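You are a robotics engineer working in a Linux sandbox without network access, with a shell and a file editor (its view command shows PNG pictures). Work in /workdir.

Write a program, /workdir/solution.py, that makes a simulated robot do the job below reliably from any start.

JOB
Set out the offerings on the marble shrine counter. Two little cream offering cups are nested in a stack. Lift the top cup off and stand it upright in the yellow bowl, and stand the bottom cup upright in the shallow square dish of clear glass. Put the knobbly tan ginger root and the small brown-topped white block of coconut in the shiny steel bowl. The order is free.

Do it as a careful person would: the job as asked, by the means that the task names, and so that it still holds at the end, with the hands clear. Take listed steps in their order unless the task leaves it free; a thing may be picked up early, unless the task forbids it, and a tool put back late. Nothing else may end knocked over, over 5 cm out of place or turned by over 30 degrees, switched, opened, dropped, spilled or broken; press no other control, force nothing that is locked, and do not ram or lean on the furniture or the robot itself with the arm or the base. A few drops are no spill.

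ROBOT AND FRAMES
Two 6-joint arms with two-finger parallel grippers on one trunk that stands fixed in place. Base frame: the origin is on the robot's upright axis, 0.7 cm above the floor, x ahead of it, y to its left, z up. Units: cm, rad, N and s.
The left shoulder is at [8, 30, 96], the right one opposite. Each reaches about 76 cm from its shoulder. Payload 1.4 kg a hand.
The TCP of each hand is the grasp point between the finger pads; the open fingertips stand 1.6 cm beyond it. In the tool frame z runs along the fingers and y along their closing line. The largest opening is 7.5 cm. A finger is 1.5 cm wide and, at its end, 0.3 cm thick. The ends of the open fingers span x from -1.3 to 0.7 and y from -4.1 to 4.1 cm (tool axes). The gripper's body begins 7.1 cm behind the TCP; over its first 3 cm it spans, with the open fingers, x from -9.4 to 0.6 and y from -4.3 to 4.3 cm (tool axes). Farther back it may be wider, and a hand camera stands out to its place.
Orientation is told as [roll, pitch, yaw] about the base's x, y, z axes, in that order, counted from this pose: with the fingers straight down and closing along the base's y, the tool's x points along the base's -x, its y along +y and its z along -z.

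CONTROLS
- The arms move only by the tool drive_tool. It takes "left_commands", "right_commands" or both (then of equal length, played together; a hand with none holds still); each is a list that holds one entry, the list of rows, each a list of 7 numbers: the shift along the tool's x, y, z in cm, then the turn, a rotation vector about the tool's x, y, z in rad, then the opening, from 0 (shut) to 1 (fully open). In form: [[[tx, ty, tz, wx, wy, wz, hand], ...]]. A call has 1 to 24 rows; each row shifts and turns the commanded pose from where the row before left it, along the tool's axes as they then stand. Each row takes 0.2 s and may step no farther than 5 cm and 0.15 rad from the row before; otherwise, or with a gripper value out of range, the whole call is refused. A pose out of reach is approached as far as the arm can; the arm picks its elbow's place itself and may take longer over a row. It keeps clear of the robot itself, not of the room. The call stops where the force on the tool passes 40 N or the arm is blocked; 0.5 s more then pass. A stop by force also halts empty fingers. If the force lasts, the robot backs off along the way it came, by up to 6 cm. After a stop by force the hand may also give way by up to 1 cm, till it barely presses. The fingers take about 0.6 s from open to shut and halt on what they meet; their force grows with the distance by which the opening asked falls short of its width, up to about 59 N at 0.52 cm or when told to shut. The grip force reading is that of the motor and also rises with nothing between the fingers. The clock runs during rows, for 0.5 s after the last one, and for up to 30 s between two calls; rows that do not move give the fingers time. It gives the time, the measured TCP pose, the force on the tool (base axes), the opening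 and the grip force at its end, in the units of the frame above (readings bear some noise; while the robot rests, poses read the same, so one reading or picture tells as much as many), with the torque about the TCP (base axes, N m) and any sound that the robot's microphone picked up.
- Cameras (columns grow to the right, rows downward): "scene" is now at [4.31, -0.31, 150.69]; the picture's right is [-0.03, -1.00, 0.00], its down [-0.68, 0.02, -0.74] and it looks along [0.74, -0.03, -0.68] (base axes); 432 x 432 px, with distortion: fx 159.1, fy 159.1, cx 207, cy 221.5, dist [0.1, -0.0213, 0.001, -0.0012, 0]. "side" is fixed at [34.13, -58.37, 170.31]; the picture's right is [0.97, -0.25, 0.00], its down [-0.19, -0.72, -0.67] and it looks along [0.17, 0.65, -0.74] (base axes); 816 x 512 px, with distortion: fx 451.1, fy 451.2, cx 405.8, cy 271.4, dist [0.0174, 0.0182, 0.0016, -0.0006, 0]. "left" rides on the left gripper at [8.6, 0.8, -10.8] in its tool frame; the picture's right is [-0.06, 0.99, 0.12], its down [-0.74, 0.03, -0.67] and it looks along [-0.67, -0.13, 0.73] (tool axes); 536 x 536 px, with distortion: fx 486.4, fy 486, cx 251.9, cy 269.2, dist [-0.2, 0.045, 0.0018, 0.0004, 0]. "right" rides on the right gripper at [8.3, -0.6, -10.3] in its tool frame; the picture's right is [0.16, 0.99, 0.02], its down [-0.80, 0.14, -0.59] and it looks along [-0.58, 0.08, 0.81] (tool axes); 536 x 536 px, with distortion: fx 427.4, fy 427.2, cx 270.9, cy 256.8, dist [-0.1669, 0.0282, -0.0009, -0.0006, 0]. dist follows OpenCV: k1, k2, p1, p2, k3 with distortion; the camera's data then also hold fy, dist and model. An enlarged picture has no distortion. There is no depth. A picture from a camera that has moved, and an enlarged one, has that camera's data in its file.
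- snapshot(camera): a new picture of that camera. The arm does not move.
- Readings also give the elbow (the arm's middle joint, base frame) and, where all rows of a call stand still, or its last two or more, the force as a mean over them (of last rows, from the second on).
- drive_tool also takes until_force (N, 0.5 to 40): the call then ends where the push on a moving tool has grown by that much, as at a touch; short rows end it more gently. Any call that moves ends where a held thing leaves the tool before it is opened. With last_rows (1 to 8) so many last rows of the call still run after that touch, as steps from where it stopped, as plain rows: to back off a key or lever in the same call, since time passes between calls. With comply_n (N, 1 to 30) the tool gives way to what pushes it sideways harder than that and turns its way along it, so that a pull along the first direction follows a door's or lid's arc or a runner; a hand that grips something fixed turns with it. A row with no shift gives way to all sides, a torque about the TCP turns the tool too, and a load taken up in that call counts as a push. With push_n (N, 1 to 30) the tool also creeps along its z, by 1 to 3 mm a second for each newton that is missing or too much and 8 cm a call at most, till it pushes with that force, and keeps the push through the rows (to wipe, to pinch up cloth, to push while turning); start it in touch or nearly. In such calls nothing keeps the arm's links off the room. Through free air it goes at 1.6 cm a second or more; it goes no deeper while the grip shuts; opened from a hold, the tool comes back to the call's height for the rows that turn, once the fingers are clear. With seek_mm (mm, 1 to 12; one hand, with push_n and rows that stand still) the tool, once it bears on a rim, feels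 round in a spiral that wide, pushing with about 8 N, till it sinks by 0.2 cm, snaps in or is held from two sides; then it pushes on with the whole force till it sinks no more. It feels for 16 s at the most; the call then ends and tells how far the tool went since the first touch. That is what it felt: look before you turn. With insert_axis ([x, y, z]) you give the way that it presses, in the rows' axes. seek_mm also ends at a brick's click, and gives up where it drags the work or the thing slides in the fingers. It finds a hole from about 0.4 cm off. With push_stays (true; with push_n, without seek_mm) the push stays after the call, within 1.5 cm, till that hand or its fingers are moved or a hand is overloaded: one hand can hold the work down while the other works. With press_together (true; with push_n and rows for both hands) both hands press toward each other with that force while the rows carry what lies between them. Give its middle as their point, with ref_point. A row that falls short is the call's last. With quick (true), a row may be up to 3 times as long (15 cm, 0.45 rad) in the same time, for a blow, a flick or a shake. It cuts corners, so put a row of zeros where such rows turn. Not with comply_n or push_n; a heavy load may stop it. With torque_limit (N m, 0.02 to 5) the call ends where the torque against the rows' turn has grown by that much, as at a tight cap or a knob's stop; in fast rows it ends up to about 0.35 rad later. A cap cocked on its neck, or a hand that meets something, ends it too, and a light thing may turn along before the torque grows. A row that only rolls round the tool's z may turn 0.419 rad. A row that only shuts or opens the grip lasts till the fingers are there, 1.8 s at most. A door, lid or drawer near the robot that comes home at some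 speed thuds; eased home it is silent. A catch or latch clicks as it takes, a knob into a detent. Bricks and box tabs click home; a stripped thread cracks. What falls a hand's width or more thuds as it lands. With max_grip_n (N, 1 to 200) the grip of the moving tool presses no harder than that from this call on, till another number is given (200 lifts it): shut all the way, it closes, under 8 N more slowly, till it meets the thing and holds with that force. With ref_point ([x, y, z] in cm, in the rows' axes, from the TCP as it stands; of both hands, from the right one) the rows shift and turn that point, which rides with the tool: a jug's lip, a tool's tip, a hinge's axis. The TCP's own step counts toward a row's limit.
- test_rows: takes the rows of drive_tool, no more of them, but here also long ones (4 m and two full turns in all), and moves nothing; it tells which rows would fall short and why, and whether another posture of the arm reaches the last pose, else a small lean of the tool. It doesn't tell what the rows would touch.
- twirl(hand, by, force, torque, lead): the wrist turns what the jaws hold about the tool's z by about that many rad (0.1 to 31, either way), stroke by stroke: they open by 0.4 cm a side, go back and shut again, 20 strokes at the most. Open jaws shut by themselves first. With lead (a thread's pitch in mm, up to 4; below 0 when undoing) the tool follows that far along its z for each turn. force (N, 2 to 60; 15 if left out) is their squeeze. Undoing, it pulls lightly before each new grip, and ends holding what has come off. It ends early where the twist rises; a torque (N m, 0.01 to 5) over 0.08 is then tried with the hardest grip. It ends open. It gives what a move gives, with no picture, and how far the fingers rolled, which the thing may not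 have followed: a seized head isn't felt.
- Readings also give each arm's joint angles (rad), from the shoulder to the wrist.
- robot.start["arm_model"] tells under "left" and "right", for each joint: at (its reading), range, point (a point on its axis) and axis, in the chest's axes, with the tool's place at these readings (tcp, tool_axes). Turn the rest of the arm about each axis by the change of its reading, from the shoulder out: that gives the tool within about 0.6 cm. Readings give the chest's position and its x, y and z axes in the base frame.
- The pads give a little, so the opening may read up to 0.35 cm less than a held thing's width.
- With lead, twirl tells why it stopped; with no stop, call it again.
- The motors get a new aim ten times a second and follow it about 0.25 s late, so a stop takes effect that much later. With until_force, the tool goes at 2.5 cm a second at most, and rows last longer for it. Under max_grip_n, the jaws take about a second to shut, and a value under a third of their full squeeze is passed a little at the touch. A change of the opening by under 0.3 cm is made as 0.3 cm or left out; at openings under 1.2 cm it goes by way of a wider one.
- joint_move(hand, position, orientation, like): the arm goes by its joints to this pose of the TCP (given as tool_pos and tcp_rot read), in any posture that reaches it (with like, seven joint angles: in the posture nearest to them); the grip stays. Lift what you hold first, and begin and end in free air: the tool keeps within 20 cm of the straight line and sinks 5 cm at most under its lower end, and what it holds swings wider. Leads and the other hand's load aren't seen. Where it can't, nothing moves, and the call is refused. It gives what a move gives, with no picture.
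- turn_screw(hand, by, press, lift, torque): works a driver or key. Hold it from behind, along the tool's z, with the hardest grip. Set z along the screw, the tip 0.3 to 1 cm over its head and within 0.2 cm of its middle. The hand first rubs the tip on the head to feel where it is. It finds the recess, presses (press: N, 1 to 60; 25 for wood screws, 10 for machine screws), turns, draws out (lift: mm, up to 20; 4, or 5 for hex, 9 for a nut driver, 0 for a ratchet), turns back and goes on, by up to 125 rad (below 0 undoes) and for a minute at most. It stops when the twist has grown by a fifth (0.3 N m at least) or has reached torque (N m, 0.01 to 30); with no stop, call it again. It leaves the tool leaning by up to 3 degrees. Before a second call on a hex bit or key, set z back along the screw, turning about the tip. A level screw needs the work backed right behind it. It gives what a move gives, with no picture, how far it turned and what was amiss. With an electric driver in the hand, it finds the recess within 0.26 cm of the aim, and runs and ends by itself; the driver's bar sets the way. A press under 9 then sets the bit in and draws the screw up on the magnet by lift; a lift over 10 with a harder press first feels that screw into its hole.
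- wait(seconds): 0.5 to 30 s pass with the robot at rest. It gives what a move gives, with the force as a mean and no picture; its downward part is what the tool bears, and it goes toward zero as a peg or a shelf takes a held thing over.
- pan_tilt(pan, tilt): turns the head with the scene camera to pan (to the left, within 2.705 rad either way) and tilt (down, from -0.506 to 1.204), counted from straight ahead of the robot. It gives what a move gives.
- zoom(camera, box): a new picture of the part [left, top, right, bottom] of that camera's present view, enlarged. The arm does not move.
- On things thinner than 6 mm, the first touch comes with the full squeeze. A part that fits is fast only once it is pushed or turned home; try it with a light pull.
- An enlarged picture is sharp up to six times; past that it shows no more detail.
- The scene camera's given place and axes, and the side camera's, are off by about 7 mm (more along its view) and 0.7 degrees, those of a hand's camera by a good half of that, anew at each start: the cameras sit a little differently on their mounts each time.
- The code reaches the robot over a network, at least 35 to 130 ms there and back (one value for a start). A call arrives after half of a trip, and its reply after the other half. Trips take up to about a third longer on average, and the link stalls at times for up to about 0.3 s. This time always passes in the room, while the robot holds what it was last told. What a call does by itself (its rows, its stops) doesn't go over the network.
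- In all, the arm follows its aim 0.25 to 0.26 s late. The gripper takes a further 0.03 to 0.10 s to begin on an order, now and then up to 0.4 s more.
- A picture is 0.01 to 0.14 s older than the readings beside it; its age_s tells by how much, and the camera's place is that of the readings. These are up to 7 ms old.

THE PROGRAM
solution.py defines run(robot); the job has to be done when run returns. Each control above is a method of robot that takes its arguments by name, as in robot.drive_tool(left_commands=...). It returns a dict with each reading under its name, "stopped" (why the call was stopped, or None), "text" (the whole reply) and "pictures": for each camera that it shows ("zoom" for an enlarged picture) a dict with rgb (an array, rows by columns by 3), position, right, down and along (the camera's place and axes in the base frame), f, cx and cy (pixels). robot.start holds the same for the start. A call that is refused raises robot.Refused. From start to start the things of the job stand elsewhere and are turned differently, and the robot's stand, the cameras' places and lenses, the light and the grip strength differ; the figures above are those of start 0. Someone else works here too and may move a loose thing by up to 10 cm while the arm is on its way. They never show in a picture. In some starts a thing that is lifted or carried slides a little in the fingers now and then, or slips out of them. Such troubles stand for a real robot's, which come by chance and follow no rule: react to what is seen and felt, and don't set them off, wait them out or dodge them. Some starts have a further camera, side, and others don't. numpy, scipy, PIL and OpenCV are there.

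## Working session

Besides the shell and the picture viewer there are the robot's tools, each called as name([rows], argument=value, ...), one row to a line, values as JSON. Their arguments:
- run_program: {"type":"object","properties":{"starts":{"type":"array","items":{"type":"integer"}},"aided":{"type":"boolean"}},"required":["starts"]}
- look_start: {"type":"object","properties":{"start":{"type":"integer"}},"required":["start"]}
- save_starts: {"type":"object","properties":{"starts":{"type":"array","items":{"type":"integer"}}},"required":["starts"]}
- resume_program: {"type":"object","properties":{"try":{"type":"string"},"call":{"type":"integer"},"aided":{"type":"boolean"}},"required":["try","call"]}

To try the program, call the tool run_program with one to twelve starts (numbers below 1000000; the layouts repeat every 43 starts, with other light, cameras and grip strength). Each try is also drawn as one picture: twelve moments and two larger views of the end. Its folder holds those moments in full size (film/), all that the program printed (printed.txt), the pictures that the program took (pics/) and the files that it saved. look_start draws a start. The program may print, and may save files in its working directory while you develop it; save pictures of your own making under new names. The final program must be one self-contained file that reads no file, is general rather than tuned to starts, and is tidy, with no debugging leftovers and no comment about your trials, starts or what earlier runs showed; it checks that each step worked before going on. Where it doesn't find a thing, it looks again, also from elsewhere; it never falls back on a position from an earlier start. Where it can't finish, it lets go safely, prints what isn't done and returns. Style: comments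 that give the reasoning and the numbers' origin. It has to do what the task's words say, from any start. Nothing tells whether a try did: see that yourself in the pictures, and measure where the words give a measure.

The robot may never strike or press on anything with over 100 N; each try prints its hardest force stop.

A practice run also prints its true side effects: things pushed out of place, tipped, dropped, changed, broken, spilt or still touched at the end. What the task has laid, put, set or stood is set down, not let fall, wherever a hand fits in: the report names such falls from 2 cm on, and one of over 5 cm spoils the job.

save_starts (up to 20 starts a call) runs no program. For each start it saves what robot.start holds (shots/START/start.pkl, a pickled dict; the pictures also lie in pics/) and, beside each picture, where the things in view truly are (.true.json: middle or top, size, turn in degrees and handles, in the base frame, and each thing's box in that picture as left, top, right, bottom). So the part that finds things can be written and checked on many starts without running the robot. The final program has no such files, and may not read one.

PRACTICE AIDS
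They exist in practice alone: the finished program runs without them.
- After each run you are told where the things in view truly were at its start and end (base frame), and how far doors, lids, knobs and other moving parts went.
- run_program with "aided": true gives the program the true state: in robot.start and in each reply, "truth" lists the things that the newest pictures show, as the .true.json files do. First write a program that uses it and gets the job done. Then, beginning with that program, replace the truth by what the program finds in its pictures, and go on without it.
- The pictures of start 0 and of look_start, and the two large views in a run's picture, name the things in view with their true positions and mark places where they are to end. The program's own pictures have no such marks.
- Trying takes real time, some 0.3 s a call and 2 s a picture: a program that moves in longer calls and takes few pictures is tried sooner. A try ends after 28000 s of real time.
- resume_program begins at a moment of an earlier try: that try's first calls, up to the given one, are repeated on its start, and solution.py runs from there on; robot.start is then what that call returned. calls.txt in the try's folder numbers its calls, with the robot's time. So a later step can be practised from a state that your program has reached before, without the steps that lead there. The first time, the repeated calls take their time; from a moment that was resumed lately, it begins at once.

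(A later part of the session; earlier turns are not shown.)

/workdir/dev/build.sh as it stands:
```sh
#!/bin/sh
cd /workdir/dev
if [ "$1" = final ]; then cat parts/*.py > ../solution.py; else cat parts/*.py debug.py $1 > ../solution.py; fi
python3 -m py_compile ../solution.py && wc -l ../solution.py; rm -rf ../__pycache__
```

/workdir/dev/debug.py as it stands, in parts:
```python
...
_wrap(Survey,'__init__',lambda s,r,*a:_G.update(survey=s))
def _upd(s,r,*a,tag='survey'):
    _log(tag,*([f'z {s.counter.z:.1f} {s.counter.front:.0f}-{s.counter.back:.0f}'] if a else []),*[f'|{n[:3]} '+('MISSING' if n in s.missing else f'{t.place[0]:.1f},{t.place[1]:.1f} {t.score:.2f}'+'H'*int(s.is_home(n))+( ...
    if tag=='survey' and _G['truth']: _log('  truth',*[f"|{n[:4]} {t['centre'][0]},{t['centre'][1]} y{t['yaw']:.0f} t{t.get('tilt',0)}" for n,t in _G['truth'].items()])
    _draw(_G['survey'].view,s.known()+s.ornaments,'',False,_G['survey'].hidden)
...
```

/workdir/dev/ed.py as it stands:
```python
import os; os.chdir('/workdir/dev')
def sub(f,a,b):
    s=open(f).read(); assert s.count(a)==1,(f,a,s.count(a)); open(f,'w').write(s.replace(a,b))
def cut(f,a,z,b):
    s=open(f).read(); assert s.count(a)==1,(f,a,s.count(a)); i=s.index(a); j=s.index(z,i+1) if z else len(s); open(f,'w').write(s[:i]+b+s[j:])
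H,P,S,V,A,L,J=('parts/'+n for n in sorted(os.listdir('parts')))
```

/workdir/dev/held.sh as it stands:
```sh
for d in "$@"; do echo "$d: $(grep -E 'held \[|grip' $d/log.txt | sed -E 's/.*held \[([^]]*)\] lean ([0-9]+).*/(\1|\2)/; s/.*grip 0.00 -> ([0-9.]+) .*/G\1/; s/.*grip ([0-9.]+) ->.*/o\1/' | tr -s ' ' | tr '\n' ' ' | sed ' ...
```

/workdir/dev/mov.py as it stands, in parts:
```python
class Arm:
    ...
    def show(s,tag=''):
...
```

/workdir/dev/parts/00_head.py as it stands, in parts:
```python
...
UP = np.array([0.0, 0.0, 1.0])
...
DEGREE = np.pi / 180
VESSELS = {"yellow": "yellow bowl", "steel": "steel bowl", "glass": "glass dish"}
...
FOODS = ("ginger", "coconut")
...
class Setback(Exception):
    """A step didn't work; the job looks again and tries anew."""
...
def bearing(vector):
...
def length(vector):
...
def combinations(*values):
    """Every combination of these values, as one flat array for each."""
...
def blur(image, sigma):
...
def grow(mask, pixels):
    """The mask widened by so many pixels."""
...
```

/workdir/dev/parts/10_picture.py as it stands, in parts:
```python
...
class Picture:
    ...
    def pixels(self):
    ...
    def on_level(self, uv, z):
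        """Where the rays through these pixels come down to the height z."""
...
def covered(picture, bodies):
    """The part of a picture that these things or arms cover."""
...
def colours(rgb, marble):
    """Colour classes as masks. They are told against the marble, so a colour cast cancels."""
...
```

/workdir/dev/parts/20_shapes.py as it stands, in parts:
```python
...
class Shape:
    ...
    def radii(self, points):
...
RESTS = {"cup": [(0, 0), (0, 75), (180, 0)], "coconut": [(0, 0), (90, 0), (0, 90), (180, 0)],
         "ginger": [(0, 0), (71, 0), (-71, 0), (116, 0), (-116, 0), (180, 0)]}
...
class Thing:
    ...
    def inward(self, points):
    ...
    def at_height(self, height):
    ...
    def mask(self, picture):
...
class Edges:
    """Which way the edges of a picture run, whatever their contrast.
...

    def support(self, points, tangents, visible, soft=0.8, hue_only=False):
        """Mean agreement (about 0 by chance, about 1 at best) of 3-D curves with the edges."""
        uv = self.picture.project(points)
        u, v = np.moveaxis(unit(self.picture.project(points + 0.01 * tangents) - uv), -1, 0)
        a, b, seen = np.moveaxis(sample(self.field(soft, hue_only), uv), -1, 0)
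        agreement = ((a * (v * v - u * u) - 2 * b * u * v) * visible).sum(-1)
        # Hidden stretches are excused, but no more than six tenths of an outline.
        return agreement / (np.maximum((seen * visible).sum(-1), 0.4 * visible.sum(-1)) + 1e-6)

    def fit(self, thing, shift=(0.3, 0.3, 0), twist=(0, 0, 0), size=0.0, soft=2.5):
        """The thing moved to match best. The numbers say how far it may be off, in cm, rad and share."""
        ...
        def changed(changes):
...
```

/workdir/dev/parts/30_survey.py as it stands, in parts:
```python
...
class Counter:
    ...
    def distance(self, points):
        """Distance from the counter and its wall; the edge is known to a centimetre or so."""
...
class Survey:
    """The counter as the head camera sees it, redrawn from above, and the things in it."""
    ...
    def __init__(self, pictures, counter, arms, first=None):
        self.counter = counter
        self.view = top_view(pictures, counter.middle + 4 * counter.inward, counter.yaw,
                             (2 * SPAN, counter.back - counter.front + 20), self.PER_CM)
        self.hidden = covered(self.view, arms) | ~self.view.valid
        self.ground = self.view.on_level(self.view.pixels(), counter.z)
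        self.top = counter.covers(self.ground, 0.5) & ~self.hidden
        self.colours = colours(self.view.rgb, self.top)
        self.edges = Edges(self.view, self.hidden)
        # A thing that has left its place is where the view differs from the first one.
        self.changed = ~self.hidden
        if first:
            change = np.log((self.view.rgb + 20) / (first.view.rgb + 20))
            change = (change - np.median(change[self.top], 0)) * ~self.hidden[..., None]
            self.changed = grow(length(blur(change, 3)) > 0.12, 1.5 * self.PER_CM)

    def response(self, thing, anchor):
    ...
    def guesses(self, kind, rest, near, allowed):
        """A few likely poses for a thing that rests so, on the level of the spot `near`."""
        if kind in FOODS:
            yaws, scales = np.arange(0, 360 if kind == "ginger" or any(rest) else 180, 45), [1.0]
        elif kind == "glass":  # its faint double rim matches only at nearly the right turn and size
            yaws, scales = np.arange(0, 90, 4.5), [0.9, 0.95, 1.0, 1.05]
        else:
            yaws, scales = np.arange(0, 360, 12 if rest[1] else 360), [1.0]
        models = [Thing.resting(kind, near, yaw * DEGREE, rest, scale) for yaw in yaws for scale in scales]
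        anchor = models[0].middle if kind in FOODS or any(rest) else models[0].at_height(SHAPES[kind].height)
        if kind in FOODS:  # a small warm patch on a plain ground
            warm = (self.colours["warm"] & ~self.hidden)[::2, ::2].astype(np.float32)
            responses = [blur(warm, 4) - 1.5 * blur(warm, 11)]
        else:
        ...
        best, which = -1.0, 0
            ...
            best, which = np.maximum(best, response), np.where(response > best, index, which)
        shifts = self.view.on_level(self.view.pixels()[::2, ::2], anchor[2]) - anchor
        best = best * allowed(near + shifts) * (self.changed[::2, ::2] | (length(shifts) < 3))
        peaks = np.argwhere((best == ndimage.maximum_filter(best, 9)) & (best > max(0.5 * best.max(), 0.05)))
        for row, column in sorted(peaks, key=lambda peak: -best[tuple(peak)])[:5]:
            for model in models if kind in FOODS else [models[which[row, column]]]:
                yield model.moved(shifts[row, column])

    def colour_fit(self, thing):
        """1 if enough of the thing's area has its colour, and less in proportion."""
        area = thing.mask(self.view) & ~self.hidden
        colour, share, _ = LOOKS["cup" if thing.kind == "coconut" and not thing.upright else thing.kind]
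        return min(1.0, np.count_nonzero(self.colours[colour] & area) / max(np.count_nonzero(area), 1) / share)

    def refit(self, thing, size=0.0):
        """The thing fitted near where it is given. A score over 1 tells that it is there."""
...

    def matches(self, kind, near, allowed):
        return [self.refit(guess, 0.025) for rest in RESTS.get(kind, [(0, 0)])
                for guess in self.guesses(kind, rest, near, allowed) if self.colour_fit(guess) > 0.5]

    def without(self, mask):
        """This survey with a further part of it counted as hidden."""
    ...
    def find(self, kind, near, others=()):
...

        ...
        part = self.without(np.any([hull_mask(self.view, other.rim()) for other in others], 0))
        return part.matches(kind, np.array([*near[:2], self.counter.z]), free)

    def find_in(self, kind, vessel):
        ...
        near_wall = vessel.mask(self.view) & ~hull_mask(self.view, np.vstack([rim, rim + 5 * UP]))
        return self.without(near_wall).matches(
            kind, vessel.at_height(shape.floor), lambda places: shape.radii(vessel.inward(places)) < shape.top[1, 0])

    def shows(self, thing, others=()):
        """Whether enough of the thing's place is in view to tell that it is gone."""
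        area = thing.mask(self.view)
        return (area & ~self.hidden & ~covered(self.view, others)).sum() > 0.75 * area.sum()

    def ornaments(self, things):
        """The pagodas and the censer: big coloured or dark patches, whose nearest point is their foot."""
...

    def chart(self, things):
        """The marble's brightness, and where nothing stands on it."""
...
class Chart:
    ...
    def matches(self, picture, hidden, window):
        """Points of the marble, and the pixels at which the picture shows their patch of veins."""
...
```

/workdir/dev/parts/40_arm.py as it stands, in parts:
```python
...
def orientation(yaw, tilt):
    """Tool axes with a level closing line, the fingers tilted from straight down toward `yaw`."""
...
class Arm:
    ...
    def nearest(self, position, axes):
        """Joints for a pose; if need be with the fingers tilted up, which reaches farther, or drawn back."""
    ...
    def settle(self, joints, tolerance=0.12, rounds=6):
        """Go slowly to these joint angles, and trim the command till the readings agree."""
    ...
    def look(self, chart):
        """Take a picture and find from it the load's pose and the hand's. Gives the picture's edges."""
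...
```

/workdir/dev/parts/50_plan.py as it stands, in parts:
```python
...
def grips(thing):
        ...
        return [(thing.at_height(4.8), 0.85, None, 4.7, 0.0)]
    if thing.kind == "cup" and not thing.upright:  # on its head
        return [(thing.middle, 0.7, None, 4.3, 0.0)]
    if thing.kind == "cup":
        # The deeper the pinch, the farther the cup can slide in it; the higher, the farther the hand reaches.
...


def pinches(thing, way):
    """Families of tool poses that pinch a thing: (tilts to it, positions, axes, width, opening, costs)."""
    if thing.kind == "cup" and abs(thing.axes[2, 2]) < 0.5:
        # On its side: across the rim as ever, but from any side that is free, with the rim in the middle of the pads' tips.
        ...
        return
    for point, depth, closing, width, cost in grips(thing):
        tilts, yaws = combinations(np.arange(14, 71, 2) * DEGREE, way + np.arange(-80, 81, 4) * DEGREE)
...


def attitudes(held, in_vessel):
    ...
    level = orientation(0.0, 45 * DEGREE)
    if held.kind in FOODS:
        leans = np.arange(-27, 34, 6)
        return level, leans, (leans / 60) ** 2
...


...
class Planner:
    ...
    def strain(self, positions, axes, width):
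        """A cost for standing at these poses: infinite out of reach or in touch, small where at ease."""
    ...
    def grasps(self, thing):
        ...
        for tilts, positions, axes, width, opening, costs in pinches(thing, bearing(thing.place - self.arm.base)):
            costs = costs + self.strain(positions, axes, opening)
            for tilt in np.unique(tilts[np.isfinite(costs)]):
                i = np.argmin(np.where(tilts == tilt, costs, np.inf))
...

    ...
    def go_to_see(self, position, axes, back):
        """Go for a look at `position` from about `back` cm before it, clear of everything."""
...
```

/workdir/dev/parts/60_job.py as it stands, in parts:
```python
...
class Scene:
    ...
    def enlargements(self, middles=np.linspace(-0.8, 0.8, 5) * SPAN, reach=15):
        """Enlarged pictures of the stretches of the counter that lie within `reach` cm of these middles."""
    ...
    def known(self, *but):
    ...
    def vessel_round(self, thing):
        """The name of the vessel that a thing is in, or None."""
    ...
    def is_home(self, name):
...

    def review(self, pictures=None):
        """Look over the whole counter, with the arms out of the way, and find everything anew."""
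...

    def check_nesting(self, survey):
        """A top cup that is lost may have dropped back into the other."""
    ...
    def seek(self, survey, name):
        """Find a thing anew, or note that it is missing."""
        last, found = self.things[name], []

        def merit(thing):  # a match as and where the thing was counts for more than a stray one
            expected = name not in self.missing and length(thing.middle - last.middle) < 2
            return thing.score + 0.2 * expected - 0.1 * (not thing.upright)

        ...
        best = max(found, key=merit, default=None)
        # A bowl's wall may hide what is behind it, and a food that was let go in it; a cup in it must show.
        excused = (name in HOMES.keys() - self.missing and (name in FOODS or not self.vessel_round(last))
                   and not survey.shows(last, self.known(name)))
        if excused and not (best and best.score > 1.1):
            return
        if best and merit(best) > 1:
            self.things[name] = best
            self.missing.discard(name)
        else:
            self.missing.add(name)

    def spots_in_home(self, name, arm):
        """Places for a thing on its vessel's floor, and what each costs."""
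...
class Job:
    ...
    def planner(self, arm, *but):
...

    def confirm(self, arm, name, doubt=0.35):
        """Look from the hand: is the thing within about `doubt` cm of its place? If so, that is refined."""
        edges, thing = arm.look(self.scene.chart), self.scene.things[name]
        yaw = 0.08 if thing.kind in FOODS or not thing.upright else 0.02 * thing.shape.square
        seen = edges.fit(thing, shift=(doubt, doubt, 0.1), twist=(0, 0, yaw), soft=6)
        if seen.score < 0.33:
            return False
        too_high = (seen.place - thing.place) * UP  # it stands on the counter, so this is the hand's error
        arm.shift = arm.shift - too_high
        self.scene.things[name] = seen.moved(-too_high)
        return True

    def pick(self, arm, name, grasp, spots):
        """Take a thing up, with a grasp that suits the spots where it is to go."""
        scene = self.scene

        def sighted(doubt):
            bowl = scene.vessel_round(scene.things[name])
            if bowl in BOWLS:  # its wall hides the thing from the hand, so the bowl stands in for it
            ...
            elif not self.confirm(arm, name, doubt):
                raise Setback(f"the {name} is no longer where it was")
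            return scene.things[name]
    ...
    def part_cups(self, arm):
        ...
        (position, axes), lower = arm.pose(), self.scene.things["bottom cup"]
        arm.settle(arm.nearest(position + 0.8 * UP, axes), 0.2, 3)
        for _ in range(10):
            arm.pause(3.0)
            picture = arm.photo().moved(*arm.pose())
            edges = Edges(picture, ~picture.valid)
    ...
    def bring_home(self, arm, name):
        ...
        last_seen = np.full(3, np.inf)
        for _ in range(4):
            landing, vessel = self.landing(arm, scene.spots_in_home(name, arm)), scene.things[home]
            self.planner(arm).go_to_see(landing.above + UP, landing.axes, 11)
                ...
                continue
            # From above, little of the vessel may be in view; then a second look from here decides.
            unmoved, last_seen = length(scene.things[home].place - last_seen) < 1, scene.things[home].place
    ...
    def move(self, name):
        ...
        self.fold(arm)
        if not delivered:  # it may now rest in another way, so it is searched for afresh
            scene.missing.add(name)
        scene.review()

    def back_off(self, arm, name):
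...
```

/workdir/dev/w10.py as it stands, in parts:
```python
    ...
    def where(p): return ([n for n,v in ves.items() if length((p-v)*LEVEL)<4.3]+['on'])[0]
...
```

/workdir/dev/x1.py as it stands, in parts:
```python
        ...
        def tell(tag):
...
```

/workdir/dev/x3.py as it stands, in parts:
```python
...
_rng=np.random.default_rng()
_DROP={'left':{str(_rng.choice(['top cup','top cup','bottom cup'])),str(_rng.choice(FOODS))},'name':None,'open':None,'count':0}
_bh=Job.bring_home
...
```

```bash
cd /workdir/runs; grep -n -B8 -m1 "PRINT.*bottom cup is no" 019_start17/log.txt | cut -c1-230; echo; grep -B6 -m1 "PRINT.*bottom cup is no" 019_start27/log.txt | cut -c1-230; echo; grep -B26 -m1 "come apart" 019_start24/log.txt | cut -c1-120 | sed -n '1,8p;20,24p'; echo; grep -B17 -m1 "glass dish is no" 019_start25/log.txt | cut -c1-200 | head -8
cd ../dev; python3 mont.py m.png 3 420 $(for s in 17 27; do n=$(grep -B1 -m1 "PRINT.*bottom cup is no" ../runs/019_start$s/log.txt | head -1 | awk '{printf "%03d",$1}'); echo ../runs/019_start$s/h$n.jpg; done) ../runs/019_start25/h$(grep -m1 "confirm glass" ../runs/019_start25/log.txt | awk '{printf "%03d",$1}').jpg
```

```text
96-117  186.2   confirm bottom cup 0.42 [-0.05  0.04 -0.02]
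97-118  186.2   glance |yel 50.5,-15.0 1.59 |ste 68.6,15.7 1.35 |gla 54.8,-32.1 1.35 |gin 59.4,26.1 1.16 L116/-37 |coc 68.5,16.2 1.30H |top 50.5,-15.1 1.52H |bot 53.0,-3.7 1.31 0.3s
98-118  186.2 transfer right cup reach 52 0.05 grasp 0.03 yaw 49 tilt 34 4.70 0.1s
99-120  189.3   look r reg [ 0.52  0.01 -0.58] [ 1.08 -0.34 -1.66]
100-120  189.3   confirm bottom cup 0.47 [-0.12 -0.04 -0.03]
101-123  192.8   settle [ 0.03  0.02 -0.11] trim [ 0 -6 -6 -4  2  0] F [0.7, 0.1, -2.5]
102-124  192.8   look r NOREG [ 0.52  0.01 -0.55] [ 1.08 -0.34 -1.66]
103-124  192.8   confirm bottom cup 0.25 [0.1  0.1  0.03]
104:124  192.8 PRINT Moving the bottom cup: the bottom cup is no longer where it was.

105  162.6 transfer right cup reach 48 0.00 grasp 0.05 yaw 66 tilt 30 4.70 0.1s
107  165.6   look r NOREG [-1.14  0.19  1.05] [-0.32 -0.08 -1.76]
107  165.6   confirm bottom cup 0.36 [-0.35  0.04  0.  ]
110  168.8   settle [0.06 0.04 0.11] trim [  2 -11   3  -6  -1   1] F [-1.3, -2.1, -3.7]
111  168.8   look r NOREG [-1.14  0.19  1.05] [-0.32 -0.08 -1.76]
111  168.8   confirm bottom cup 0.13 [-0.05  0.02  0.08]
111  168.8 PRINT Moving the bottom cup: the bottom cup is no longer where it was.

 20   43.2   look r reg [-0.82 -0.02 -0.8 ] [-0.22  1.68 -3.41]
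 20   43.2   confirm top cup 0.69 [ 0.03  0.03 -0.04]
 21   45.5   grip 0.00 -> 4.56 26.80
 25   48.8   settle [ 0.   -0.08 -0.58] trim [ -2  -5   8 -17   0  -3] F [-0.3, 0.5, -2.1]
 27   52.4    part 0.50 [ 0.04 -0.05  0.04]
 27   52.4    part 0.47 [-0.06 -0.02 -0.15]
 29   56.2    part 0.50 [ 0.05 -0.05  0.04]
 29   56.2    part 0.46 [-0.03 -0.02 -0.16]
 41   79.2    part 0.47 [-0.05 -0.03 -0.15]
 43   83.0    part 0.50 [ 0.05 -0.05  0.04]
 43   83.0    part 0.47 [-0.05 -0.03 -0.15]
 45   86.8    part 0.50 [ 0.04 -0.05  0.04]
 45   86.8    part 0.47 [-0.04 -0.02 -0.16]

 46   78.8   look r reg [ 0.55 -0.32  0.43] [ 1.73 -0.75 -1.55] held [0.69 0.04 1.14] lean 0 0.76
 46   78.8   landing 0.19 yaw -3 tilt 56 fall 0.01 0.0s
 48   83.3   look r reg [ 1.23 -0.34  0.63] [ 1.81 -0.85 -1.22] held [0.7  0.02 1.15] lean 16 0.65
 48   83.3   confirm glass 0.32 [0.03 0.31 0.25]
 49   83.3   glance |yel 55.7,-13.1 1.45 |ste 59.3,12.4 1.37 |gla 71.9,-33.5 1.27 |gin 49.9,35.6 1.57 |coc 59.0,33.5 1.32 |top MISSING |bot MISSING 0.3s
 49   83.3   landing 0.04 yaw -3 tilt 56 fall 0.01 0.0s
 51   85.5   look r reg [ 1.2  -0.38  0.62] [ 1.73 -0.89 -1.15] held [0.7  0.05 1.14] lean 15 0.61
 51   85.5   confirm glass 0.25 [0.06 0.23 0.09]
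```

View /workdir/dev/m.png

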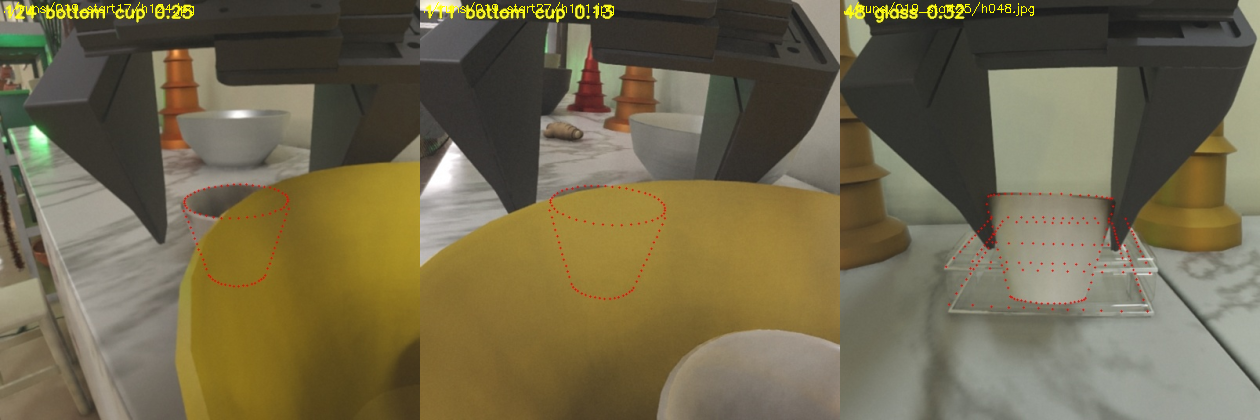

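```bash
cd /workdir/runs; for s in 25 26 24; do echo == $s; grep -E "survey|truth|PRINT|INJECT|handseek" 019_start$s/log.txt | sed -E 's/\|(yel|ste|gla)[^|]*//g' | cut -c1-190 | head -22 | tail -$([ $s = 24 ] && echo 14 || echo 20) | head -$([ $s = 25 ] && echo 6 || echo 20); done; for n in glass yellow steel; do echo $n $(cat 01[3-9]*/log.txt | grep "confirm $n" | awk '{print $5}' | sort -n | awk '{a[NR]=$1} END{for(i=0;i<=10;i++) printf "%s ", a[int(1+(NR-1)*i/10)]}'); done
cd ../dev; python3 - <<'EOF'
import cv2,glob,numpy as np
ims=[]
for s,i in ((25,2),(26,2),(26,-1),(24,-1),(18,-1),(21,-1)):
    L=[l for l in open(f'../runs/019_start{s}/log.txt') if ' survey ' in l]
    n=int(L[1 if i==2 else -1].split()[0]);im=cv2.imread(f'../runs/019_start{s}/s{n:03d}.jpg')
    im=im[60:480,250:1100];ims.append(cv2.resize(im,(640,316)))
cv2.imwrite('m.png',np.vstack([np.hstack(ims[i:i+2]) for i in (0,2,4)]))
EOF
```

```text
== 25
 28   55.2 INJECT top cup height 104.78
 28   55.2 PRINT Moving the top cup: the load slipped out of the right hand.
 35   59.8 survey |gin 49.9,35.6 1.57 |coc 59.0,33.5 1.32 |top MISSING |bot 54.8,0.3 1.36 4.9s
 35   59.8   truth |cup0 54.2,-12.7 y148 t46 |cup1 54.4,1.0 y175 t0 |ging 50.2,36.7 y-75 t0 |coco 59.2,34.4 y-84 t0
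 58   90.0 PRINT Moving the bottom cup: the glass dish is no longer where it was.
 72  104.7 survey |gin 49.9,35.6 1.58 |coc 59.0,33.5 1.31 |top 56.3,-31.5 1.27 |bot MISSING 9.1s
== 26
 33   55.8 PRINT Moving the top cup: the load slipped out of the right hand.
 40   60.9 survey |gin 48.0,21.8 1.57 |coc 58.1,45.7 1.34 |top 54.8,-1.1 1.42 1.0s
 40   60.9   truth |cup0 54.2,-0.9 y-180 t2 |cup1 54.2,-0.9 y180 t0 |ging 47.0,21.8 y93 t0 |coco 57.0,45.8 y178 t0
 53   92.4 INJECT ginger height 102.94
 53   92.4 PRINT Moving the ginger: the load slipped out of the left hand.
 60   97.5 survey |gin MISSING |coc 58.1,45.7 1.33 |top 54.8,-1.1 1.42 5.0s
 60   97.5   truth |cup0 54.2,-0.9 y-180 t2 |cup1 54.2,-0.9 y180 t0 |ging 64.1,29.6 y179 t180 |coco 57.0,45.8 y178 t0
 95  152.1 survey |gin MISSING |coc 67.9,7.7 1.24H |top 54.8,-1.1 1.44 4.8s
 95  152.1   truth |cup0 54.2,-0.9 y-180 t2 |cup1 54.2,-0.9 y180 t0 |ging 64.1,29.6 y179 t180 |coco 67.7,8.1 y102 t0
127  193.7 survey |gin MISSING |coc 67.9,7.7 1.24H |top 56.9,-12.2 1.56H |bot 54.7,-1.1 1.42 8.7s
127  193.7   truth |cup0 57.1,-12.1 y172 t0 |cup1 54.1,-0.9 y180 t0 |ging 64.1,29.6 y179 t180 |coco 67.7,8.1 y102 t0
139  219.5 INJECT bottom cup height 104.10
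139  219.5 PRINT Moving the bottom cup: the load slipped out of the right hand.
146  224.5 survey |gin MISSING |coc 67.9,7.7 1.24H |top 58.8,-11.4 1.22H |bot MISSING 10.9s
146  224.5   truth |cup0 57.7,-10.9 y163 t0 |cup1 57.7,-10.9 y167 t1 |ging 64.1,29.6 y179 t180 |coco 67.7,8.1 y102 t0
151  224.5 survey |gin MISSING |coc 67.9,7.7 1.24H |top 58.8,-11.4 1.21H |bot MISSING 11.2s
151  224.5   truth |cup0 57.7,-10.9 y163 t0 |cup1 57.7,-10.9 y167 t1 |ging 64.1,29.6 y179 t180 |coco 67.7,8.1 y102 t0
153  251.1   handseek bottom cup False [ 57.81 -20.04 105.54] 0.70
155  257.1   handseek bottom cup False [ 57.81 -20.04 105.54] 0.70
157  263.5   handseek bottom cup False [ 57.81 -20.04 105.54] 0.70
== 24
106  167.7 PRINT Moving the coconut: the load slipped out of the left hand.
113  173.6 survey |gin 52.0,7.9 0.80H |coc MISSING |top 58.5,-4.6 1.20 16.8s
113  173.6   truth |cup0 59.0,-4.8 y-172 t1 |cup1 59.0,-4.8 y-174 t0 |ging 53.3,8.4 y-91 t0 |coco 55.6,10.0 y15 t88
136  218.8 INJECT top cup height 98.80
136  218.8 PRINT Moving the top cup: the load slipped out of the right hand.
143  224.6 survey |gin 52.0,7.9 0.80H |coc MISSING |top 61.0,-14.5 1.54H |bot 58.4,-4.7 1.14 23.9s
143  224.6   truth |cup0 61.9,-14.9 y-166 t0 |cup1 59.0,-5.0 y-168 t0 |ging 53.3,8.4 y-91 t0 |coco 55.6,10.0 y15 t88
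172  283.6 survey |gin 52.0,7.9 0.80H |coc MISSING |top 61.0,-14.5 1.54H |bot 66.5,-35.1 0.83H 26.1s
172  283.6   truth |cup0 61.9,-14.9 y-166 t0 |cup1 66.9,-35.7 y-162 t0 |ging 53.3,8.4 y-91 t0 |coco 55.6,10.0 y15 t88
177  283.6 survey |gin 52.0,7.9 0.80H |coc MISSING |top 61.0,-14.5 1.54H |bot 66.9,-35.3 0.84H 27.2s
177  283.6   truth |cup0 61.9,-14.9 y-166 t0 |cup1 66.9,-35.7 y-162 t0 |ging 53.3,8.4 y-91 t0 |coco 55.6,10.0 y15 t88
179  341.5   handseek coconut False [ 54.08  10.23 103.46] 0.80
181  348.5   handseek coconut False [ 54.08  10.23 103.46] 0.80
183  352.9   handseek coconut False [ 54.08  10.23 103.46] 0.80
glass 0.24 0.25 0.42 0.48 0.49 0.49 0.53 0.54 0.56 0.58 0.63
yellow 0.56 0.61 0.63 0.69 0.71 0.72 0.73 0.74 0.81 0.84 0.90
steel 0.49 0.53 0.57 0.59 0.61 0.63 0.64 0.66 0.67 0.70 0.78
```

View /workdir/dev/m.png

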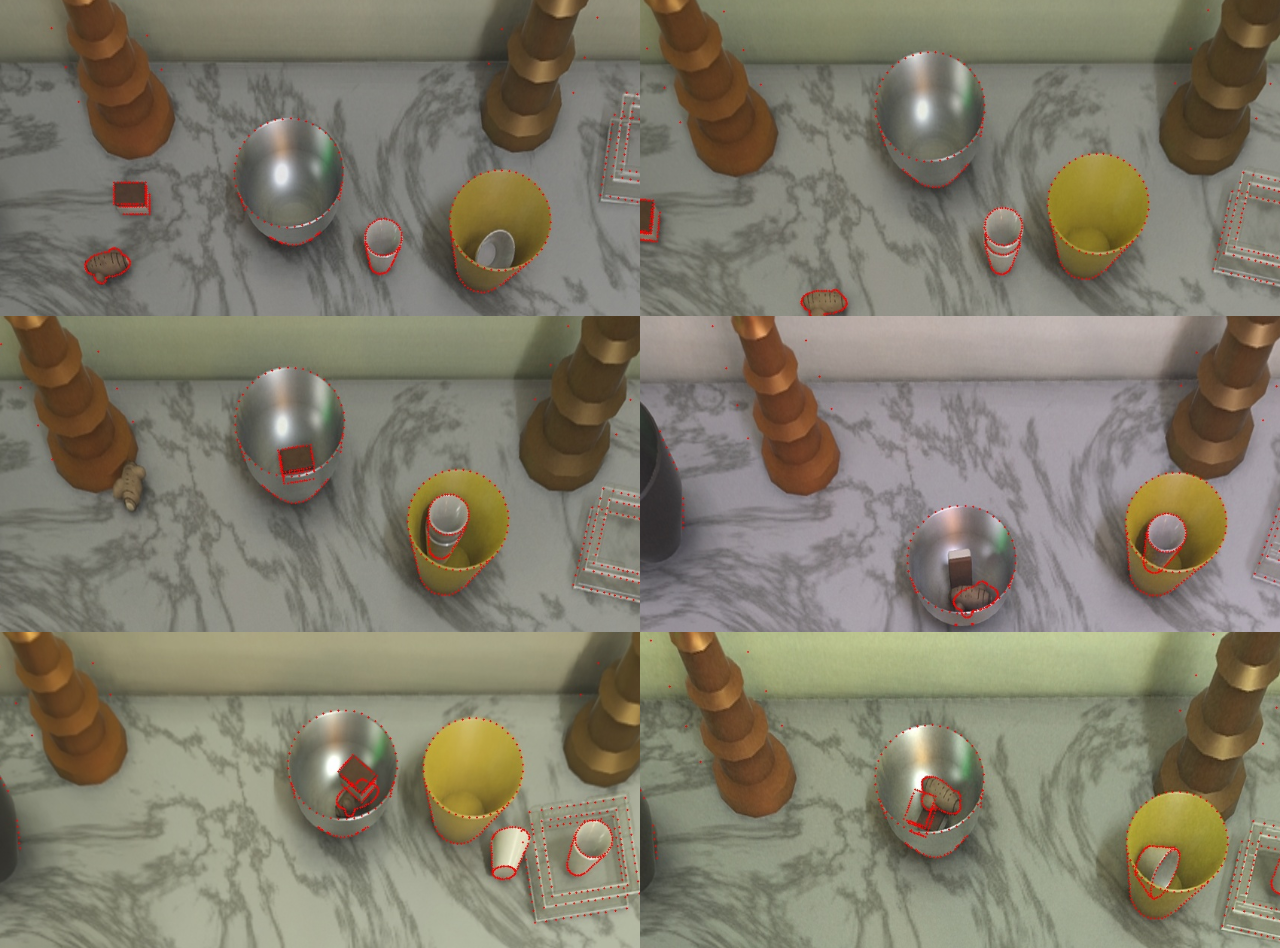

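```bash
cd /workdir/dev && grep -c INJECT ../runs/019*/log.txt | tr '\n' ' '; grep -B7 -m1 "slipped" ../runs/019_start26/log.txt | cut -c1-150; python3 - <<'EOF'
from ed import *
# finder
sub(V,'''            self.changed = grow(length(blur(change, 3)) > 0.12, 1.5 * self.PER_CM)
''','''            self.changed = length(blur(change, 3)) > 0.12
''')
cut(V,'        if kind in FOODS:  # a small warm patch','        peaks = np.argwhere','''        shifts = self.view.on_level(self.view.pixels()[::2, ::2], anchor[2]) - anchor
        likely = self.changed[::2, ::2] | (length(shifts) < 3)
        if kind in FOODS:  # a small warm patch on a plain ground
            warm = np.float32((self.colours["warm"] & ~self.hidden)[::2, ::2] & likely)
            responses = [blur(warm, 4) - 1.5 * blur(warm, 11)]
        else:
            responses = (self.response(model, anchor) for model in models)
        best, which = -1.0, 0
        for index, response in enumerate(responses):
            best, which = np.maximum(best, response), np.where(response > best, index, which)
        best = best * allowed(near + shifts) * grow(likely, 8)
''')
sub(V,'''    def matches(self, kind, near, allowed):
        return [self.refit(guess, 0.025) for rest in RESTS.get(kind, [(0, 0)])
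''','''    def matches(self, kind, rests, near, allowed):
        return [self.refit(guess, 0.025) for rest in rests
''')
sub(V,'part.matches(kind, np.array','part.matches(kind, RESTS.get(kind, [(0, 0)]), np.array')
sub(V,'''        return self.without(near_wall).matches(
            kind, vessel.at_height(shape.floor), lambda places: shape.radii(vessel.inward(places)) < shape.top[1, 0])
''','''        rests = [*RESTS[kind], (0, 45)]  # here it may also lean on the wall
        return self.without(near_wall).matches(kind, rests, vessel.at_height(shape.floor),
                                               lambda places: shape.radii(vessel.inward(places)) < shape.top[1, 0])
''')
cut(V,'    def shows(self, thing, others=()):','    def ornaments','')
sub(S,'''    def support(self, points''','''    def shows(self, thing, others=()):
        """Whether enough of the thing's place is in view, past these others, to tell that it is gone."""
        area = thing.mask(self.picture)
        return (area & ~self.hidden & ~covered(self.picture, others)).sum() > 0.7 * area.sum()

    def support(self, points''')
# scene
cut(J,'    def review(self, pictures=None):','    def check_nesting','''    def review(self, pictures=None, handled=None):
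        """Look over the whole counter, with the arms out of the way, and find everything anew.

        A thing that was `handled` but not delivered may now rest in another way, so it is searched for afresh.
        """
        survey = Survey(pictures or self.enlargements(), self.counter, self.arms, self.first)
        self.first = self.first or survey
        # The best known go first, so that a lost cup isn't taken for its twin.
        order = sorted(self.things, key=lambda name: 0.5 if name == handled else name in self.missing)
        self.missing |= {handled} - {None}
        if "top cup" in self.missing and "bottom cup" in self.things:
            self.check_nesting(survey)
        for name in order:
            if name in self.things:
                self.seek(survey, name)
        self.ornaments = survey.ornaments(self.known())
        self.chart = survey.chart(self.known())

    def glance(self, place, sought=None):
        """Look past the arm at what stands about a place, for someone may have moved it. Is `sought` seen?"""
        survey = Survey(self.enlargements([place @ self.counter.leftward], 24), self.counter, self.arms, self.first)
        seen = {}
        for name, thing in self.things.items():
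            if name == sought or name not in self.missing and not self.is_home(name) and survey.edges.shows(thing):
                seen[name] = self.seek(survey, name)
                if name in self.missing:
                    raise Setback(f"the {VESSELS.get(name, name)} is no longer where it was")
        return seen.get(sought)

''')
cut(J,'        """Find a thing anew, or note that it is missing."""','        last, found','''        """Find a thing anew, and tell whether it is seen. If not, it is missing, unless its place is hidden."""
''')
sub(J,'0.2 * expected','0.25 * expected')
cut(J,"        # A bowl's wall may hide what is behind it",'    def spots_in_home','''        # A bowl's wall may hide what is behind it, and a food that was let go in it; a cup in it must show.
        excused = (name not in self.missing and not (last.kind == "cup" and self.vessel_round(last))
                   and not survey.edges.shows(last, self.known(name)))
        if best and (best.score > 1.1 if excused else merit(best) > 1):
            self.things[name] = best
            self.missing.discard(name)
            return True
        if not excused:
            self.missing.add(name)
        return False

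''')
cut(J,'    def confirm(self, arm, name','        too_high =','''    def confirm(self, arm, name, doubt=0.35):
        """Look from the hand: is the thing within about `doubt` cm of its place? If so, that is refined.

        Gives None where another thing hides it, so that the hand can't tell.
        """
        edges, thing = arm.look(self.scene.chart), self.scene.things[name]
        eye = edges.picture.position
        nearer = [other for other in self.scene.known(name, "glass")
                  if length(other.middle - eye) - other.shape.radius < length(thing.middle - eye)]
        yaw = 0.08 if thing.kind in FOODS or not thing.upright else 0.02 * thing.shape.square
        seen = Edges(edges.picture, edges.hidden | covered(edges.picture, nearer)).fit(
            thing, shift=(doubt, doubt, 0.1), twist=(0, 0, yaw), soft=6)
        if not Edges(edges.picture, ~edges.picture.valid).shows(thing, nearer) and seen.score < 0.55:
            return None
        if seen.score < 0.33:
            return False
''')
cut(J,'            bowl = scene.vessel_round(scene.things[name])','                raise Setback(f"the {name} is no longer','''            if self.confirm(arm, name, doubt) is False:
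''')
sub(J,'''        arm.settle(arm.nearest(position + 0.8 * UP, axes), 0.2, 3)
        for _ in range(10):
''','''        for _ in range(10):
            arm.settle(arm.nearest(position + 0.8 * UP, axes), 0.2, 4)
''')
cut(J,'''        for _ in range(4):
            landing, vessel =''','            # From above, little','''        for rise in (1, 3, 5, 7):  # from higher up, the load hides less of the vessel
            landing, vessel = self.landing(arm, scene.spots_in_home(name, arm)), scene.things[home]
            self.planner(arm).go_to_see(landing.above + rise * UP, landing.axes, 11)
            seen = self.confirm(arm, home) or scene.glance(vessel.place, home)
            if not seen or length(scene.things[home].place - vessel.place) > 1.5:
                continue
''')
sub(J,'''        if not delivered:  # it may now rest in another way, so it is searched for afresh
            scene.missing.add(name)
        scene.review()
''','''        scene.review(handled=None if delivered else name)
''')
# planner
sub(L,'''    if thing.kind == "cup" and not thing.upright:  # on its head
        return [(thing.middle, 0.7, None, 4.3, 0.0)]
''','''    if thing.kind == "cup" and thing.axes[2, 2] < -0.5:  # on its head
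        return [(thing.middle, 0.7, None, 4.3, 0.0)]
    if thing.kind == "cup" and not thing.upright:  # by foot and mouth, which serves only to move it nearer
        return [(thing.middle + 0.5 * UP, 0.4, bearing(thing.axes[:, 2]), 3.5, 30.0)]
''')
cut(L,'    if thing.kind == "cup" and abs(thing.axes[2, 2]) < 0.5:','    for point, depth, closing, width, cost in grips','''    if thing.kind == "cup" and not thing.upright and thing.axes[2, 2] > -0.5:
        # On its side: across its rim or its waist, from any side that is free, with the pads' tips.
        tilts, sides = combinations(np.arange(-20, 131, 5) * DEGREE, np.arange(0, 360, 4) * DEGREE)
        axes = thing.axes @ orientation(sides, tilts)
        for height, width, play, cost in ((3.6, 4.7, 1.8, 0.0), (3.6, 4.7, 1.0, 2.0), (1.4, 4.0, 1.4, 3.0)):
            yield tilts, thing.at_height(height) - axes @ (-0.25, 0, 0.9), axes, width, width + play, cost
''')
sub(L,'''    if held.kind in FOODS:
        leans =''','''    if held.kind in FOODS or abs(held.axes[1, 2]) > 0.5:
        leans =''')
sub(L,'''            costs = costs + self.strain(positions, axes, opening)
''','''            sight_lines = np.linspace(positions + axes @ self.arm.lens, thing.middle, 9)[:-2]
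            sight_gaps = np.min([other.distance(sight_lines) for other in [self.counter, *self.obstacles]], (0, 1))
            costs = costs + self.strain(positions, axes, opening) + (1.5 - sight_gaps).clip(0, 1.5)
''')
s=open('debug.py').read()
s=s.replace("def _upd(s,r,*a,tag='survey'):","def _upd(s,r,*a,tag='survey',**k):")
open('debug.py','w').write(s)
s=open('x3.py').read()
s=s.replace("{str(_rng.choice(['top cup','top cup','bottom cup'])),str(_rng.choice(FOODS))}","{'top cup'},'most':6")
open('x3.py','w').write(s)
EOF
grep -n "sight_gaps = " parts/50_plan.py; sed -i 's/for other in \[self.counter, \*self.obstacles\]\], (0, 1))/for other in self.obstacles], (0, 1))/' parts/50_plan.py; sh build.sh x3.py
```

```text
../runs/019_start17/log.txt:2 ../runs/019_start18/log.txt:2 ../runs/019_start19/log.txt:2 ../runs/019_start21/log.txt:2 ../runs/019_start24/log.txt:2 ../runs/019_start25/log.txt:2 ../runs/019_start26/log.txt:2 ../runs/019_start27/log.txt:2  27   44.5   look r reg [ 3.02 -0.53 -0.25] [11.09  1.62 -0.8 ]
 27   44.5   confirm top cup 0.64 [-0.01 -0.   -0.01]
 28   46.9   grip 0.00 -> 4.45 28.20
 30   48.8   settle [-0.03 -0.13 -0.05] trim [-2 -2 -4 -8  0 -4] F [-4.4, -2.6, -3.1]
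 32   52.5    part 0.51 [-0.06 -0.16 -0.03]
 32   52.5    part 0.28 [-0.57 -0.44 -0.12]
 33   55.8 STOPPED stopped in row 5 (right hand): the held thing left the tool; the commanded pose is now the measured one
 33   55.8 PRINT Moving the top cup: the load slipped out of the right hand.
103:            sight_gaps = np.min([other.distance(sight_lines) for other in [self.counter, *self.obstacles]], (0, 1))
1716 ../solution.py
```

run_program(starts=[17,27,25,28,29,18], aided=true)

```text
start 17: the program ran to its end; ended at 235 s after 149 calls; force stops 0; side effects: none; picture: runs/020_start17/film.png
truly, at the start (base frame, cm): offering cup middle [53.5, -3.2, 98.6], turned 177.0 degrees; yellow dish middle [50.3, -15.1, 98.7], turned 7.0 degrees; offering cup middle [53.5, -3.2, 97.4], turned 177.0 degrees; glass ashtray middle [54.3, -32.3, 96.9], turned 111.0 degrees; fresh ginger root middle [59.7, 31.0, 96.7], turned -143.0 degrees; weighing bowl middle [68.5, 15.6, 98.4], turned 170.0 degrees; dried coconut piece middle [51.8, 35.3, 96.4], turned 138.0 degrees; incense bowl middle [60.3, 54.4, 100.2], turned 175.0 degrees; pagoda ornament middle [71.6, 32.2, 108.5], turned 155.0 degrees; pagoda ornament middle [72.6, -30.2, 110.8], turned -177.0 degrees
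truly, at the end (base frame, cm): offering cup middle [50.4, -15.2, 97.8], turned 160.0 degrees; yellow dish middle [50.3, -15.1, 98.7], turned 7.0 degrees; offering cup middle [54.4, -32.2, 98.3], turned 170.0 degrees; glass ashtray middle [54.3, -32.3, 96.9], turned 111.0 degrees; fresh ginger root middle [69.4, 15.3, 97.1], turned -171.0 degrees; weighing bowl middle [68.6, 15.5, 98.4], turned 170.0 degrees; dried coconut piece middle [69.2, 13.5, 98.6], turned 156.0 degrees
Moving the top cup: the load slipped out of the right hand.

start 27: the program ran to its end; ended at 375 s after 198 calls; force stops 0; side effects: offering cup tipped; picture: runs/020_start27/film.png
truly, at the start (base frame, cm): offering cup middle [38.9, 11.1, 98.8], turned -180.0 degrees; yellow dish middle [41.1, -5.5, 98.8], turned 60.0 degrees; offering cup middle [38.9, 11.1, 97.6], turned -180.0 degrees; glass ashtray middle [37.1, -22.7, 97.0], turned 167.0 degrees; fresh ginger root middle [49.1, 54.7, 96.9], turned -67.0 degrees; weighing bowl middle [52.3, 16.2, 98.6], turned -90.0 degrees; dried coconut piece middle [49.0, 41.5, 96.6], turned 33.0 degrees; offering vase middle [41.9, -60.9, 104.7], turned 127.0 degrees; pagoda ornament middle [58.2, 49.3, 107.4], turned -180.0 degrees; pagoda ornament middle [56.6, -38.0, 114.8], turned 139.0 degrees; incense bowl middle [42.6, 67.3, 100.3], turned -176.0 degrees; pagoda ornament middle [59.1, -70.7, 119.5], turned -180.0 degrees; pagoda ornament middle [56.7, -16.7, 110.9], turned -150.0 degrees
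truly, at the end (base frame, cm): offering cup middle [40.5, -42.8, 97.6], turned 59.0 degrees; yellow dish middle [40.2, -8.2, 98.8], turned 60.0 degrees; offering cup middle [36.8, -22.6, 98.4], turned 143.0 degrees; glass ashtray middle [37.1, -22.7, 97.0], turned 167.0 degrees; fresh ginger root middle [50.0, 16.0, 97.5], turned -70.0 degrees; weighing bowl middle [52.2, 16.2, 98.6], turned -90.0 degrees; dried coconut piece middle [50.0, 16.8, 99.4], turned -16.0 degrees; pagoda ornament middle [56.7, -16.7, 110.9], turned -150.0 degrees; pagoda ornament middle [56.6, -38.0, 114.8], turned 139.0 degrees
Moving the top cup: the load slipped out of the left hand.
Moving the top cup: the top cup is no longer where it was.
Moving the top cup: the top cup is no longer where it was.
Moving the top cup: the top cup is no longer where it was.
Moving the bottom cup: the bottom cup is no longer where it was.
Moving the top cup: the top cup is no longer where it was.
Not done: the top cup isn't seen in the yellow bowl.

start 25: the program ran to its end; ended at 258 s after 169 calls; force stops 0; side effects: none; picture: runs/020_start25/film.png
truly, at the start (base frame, cm): offering cup middle [54.7, 0.8, 98.9], turned -175.0 degrees; yellow dish middle [55.5, -12.5, 99.0], turned 123.0 degrees; offering cup middle [54.7, 0.8, 97.8], turned -175.0 degrees; glass ashtray middle [70.3, -32.4, 97.3], turned 179.0 degrees; fresh ginger root middle [50.2, 36.7, 97.1], turned -75.0 degrees; weighing bowl middle [59.2, 13.0, 98.8], turned 18.0 degrees; dried coconut piece middle [59.2, 34.4, 96.8], turned -84.0 degrees; incense bowl middle [54.0, 59.1, 100.5], turned 155.0 degrees; pagoda ornament middle [70.8, 36.0, 107.4], turned -179.0 degrees
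truly, at the end (base frame, cm): offering cup middle [55.5, -12.7, 98.2], turned 169.0 degrees; yellow dish middle [55.5, -12.5, 99.0], turned 123.0 degrees; offering cup middle [71.0, -32.6, 98.7], turned 143.0 degrees; glass ashtray middle [70.3, -32.4, 97.3], turned 179.0 degrees; fresh ginger root middle [59.7, 12.2, 97.5], turned -61.0 degrees; weighing bowl middle [59.2, 13.0, 98.8], turned 18.0 degrees; dried coconut piece middle [58.3, 11.0, 98.8], turned -106.0 degrees
Moving the top cup: the load slipped out of the right hand.
Moving the bottom cup: the bottom cup is no longer where it was.

start 28: the program ran to its end; ended at 243 s after 164 calls; force stops 0; side effects: none; picture: runs/020_start28/film.png
truly, at the start (base frame, cm): offering cup middle [57.8, 1.3, 97.2], turned -179.0 degrees; yellow dish middle [63.0, -18.5, 97.3], turned -89.0 degrees; offering cup middle [57.8, 1.3, 96.0], turned -179.0 degrees; glass ashtray middle [55.4, -33.4, 95.5], turned 65.0 degrees; fresh ginger root middle [54.5, 23.3, 95.3], turned 98.0 degrees; weighing bowl middle [74.2, 17.0, 97.0], turned 26.0 degrees; dried coconut piece middle [53.1, 34.4, 95.0], turned -53.0 degrees; incense bowl middle [61.3, 58.6, 98.7], turned 156.0 degrees
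truly, at the end (base frame, cm): offering cup middle [63.0, -18.6, 96.4], turned 157.0 degrees; yellow dish middle [63.0, -18.5, 97.3], turned -89.0 degrees; offering cup middle [55.6, -33.6, 96.9], turned 140.0 degrees; glass ashtray middle [55.4, -33.4, 95.5], turned 65.0 degrees; fresh ginger root middle [73.9, 15.2, 95.7], turned 152.0 degrees; weighing bowl middle [74.0, 17.0, 97.0], turned 28.0 degrees; dried coconut piece middle [74.4, 18.1, 95.4], turned -21.0 degrees
Moving the top cup: the load slipped out of the right hand.

start 29: the program ran to its end; ended at 379 s after 216 calls; force stops 0; side effects: offering cup tipped; offering cup was dropped, not set down; offering cup was let fall 9 cm into its place; picture: runs/020_start29/film.png
truly, at the start (base frame, cm): offering cup middle [54.9, -11.6, 98.3], turned 179.0 degrees; yellow dish middle [66.7, -18.9, 98.4], turned 12.0 degrees; offering cup middle [54.9, -11.6, 97.1], turned 179.0 degrees; glass ashtray middle [54.9, -33.4, 96.7], turned -70.0 degrees; fresh ginger root middle [60.5, 28.2, 96.4], turned -21.0 degrees; weighing bowl middle [54.8, 1.5, 98.1], turned 137.0 degrees; dried coconut piece middle [66.3, 15.9, 96.1], turned 59.0 degrees; incense bowl middle [60.7, 44.4, 99.9], turned -153.0 degrees
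truly, at the end (base frame, cm): offering cup middle [49.6, -18.3, 97.2], turned -122.0 degrees; yellow dish middle [66.7, -18.9, 98.4], turned 12.0 degrees; offering cup middle [55.4, -33.4, 98.1], turned 148.0 degrees; glass ashtray middle [54.9, -33.4, 96.7], turned -70.0 degrees; fresh ginger root middle [53.6, 0.3, 96.8], turned -68.0 degrees; weighing bowl middle [55.0, 1.4, 98.1], turned 137.0 degrees; dried coconut piece middle [55.9, 1.9, 96.5], turned 127.0 degrees
Moving the top cup: the load slipped out of the right hand.
Moving the top cup: the top cup is no longer where it was.
Moving the top cup: the yellow bowl is no longer where it was.
Moving the top cup: the fingers missed the top cup.
Moving the top cup: the top cup is no longer where it was.
Moving the top cup: the top cup is no longer where it was.
Not done: the top cup isn't seen in the yellow bowl.

start 18: the program ran to its end; ended at 229 s after 149 calls; force stops 0; side effects: none; picture: runs/020_start18/film.png
truly, at the start (base frame, cm): offering cup middle [50.4, -9.1, 97.1], turned 180.0 degrees; yellow dish middle [60.0, -16.1, 97.2], turned -176.0 degrees; offering cup middle [50.4, -9.1, 95.9], turned 180.0 degrees; glass ashtray middle [53.6, -31.0, 95.4], turned 9.0 degrees; fresh ginger root middle [50.7, 27.1, 95.2], turned -97.0 degrees; weighing bowl middle [61.5, -0.1, 96.9], turned -172.0 degrees; dried coconut piece middle [58.5, 29.4, 94.9], turned 124.0 degrees; incense bowl middle [56.1, 46.7, 98.6], turned -178.0 degrees; pagoda ornament middle [69.8, -35.1, 109.1], turned -179.0 degrees; pagoda ornament middle [70.6, 33.5, 105.6], turned -160.0 degrees
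truly, at the end (base frame, cm): offering cup middle [59.8, -16.3, 96.3], turned 169.0 degrees; yellow dish middle [60.0, -16.1, 97.2], turned -176.0 degrees; offering cup middle [53.6, -31.1, 96.8], turned 153.0 degrees; glass ashtray middle [53.6, -31.0, 95.4], turned 9.0 degrees; fresh ginger root middle [61.4, -1.4, 95.6], turned 127.0 degrees; weighing bowl middle [61.5, -0.1, 96.9], turned -173.0 degrees; dried coconut piece middle [60.2, -2.3, 97.0], turned 61.0 degrees
Moving the top cup: the load slipped out of the right hand.
```

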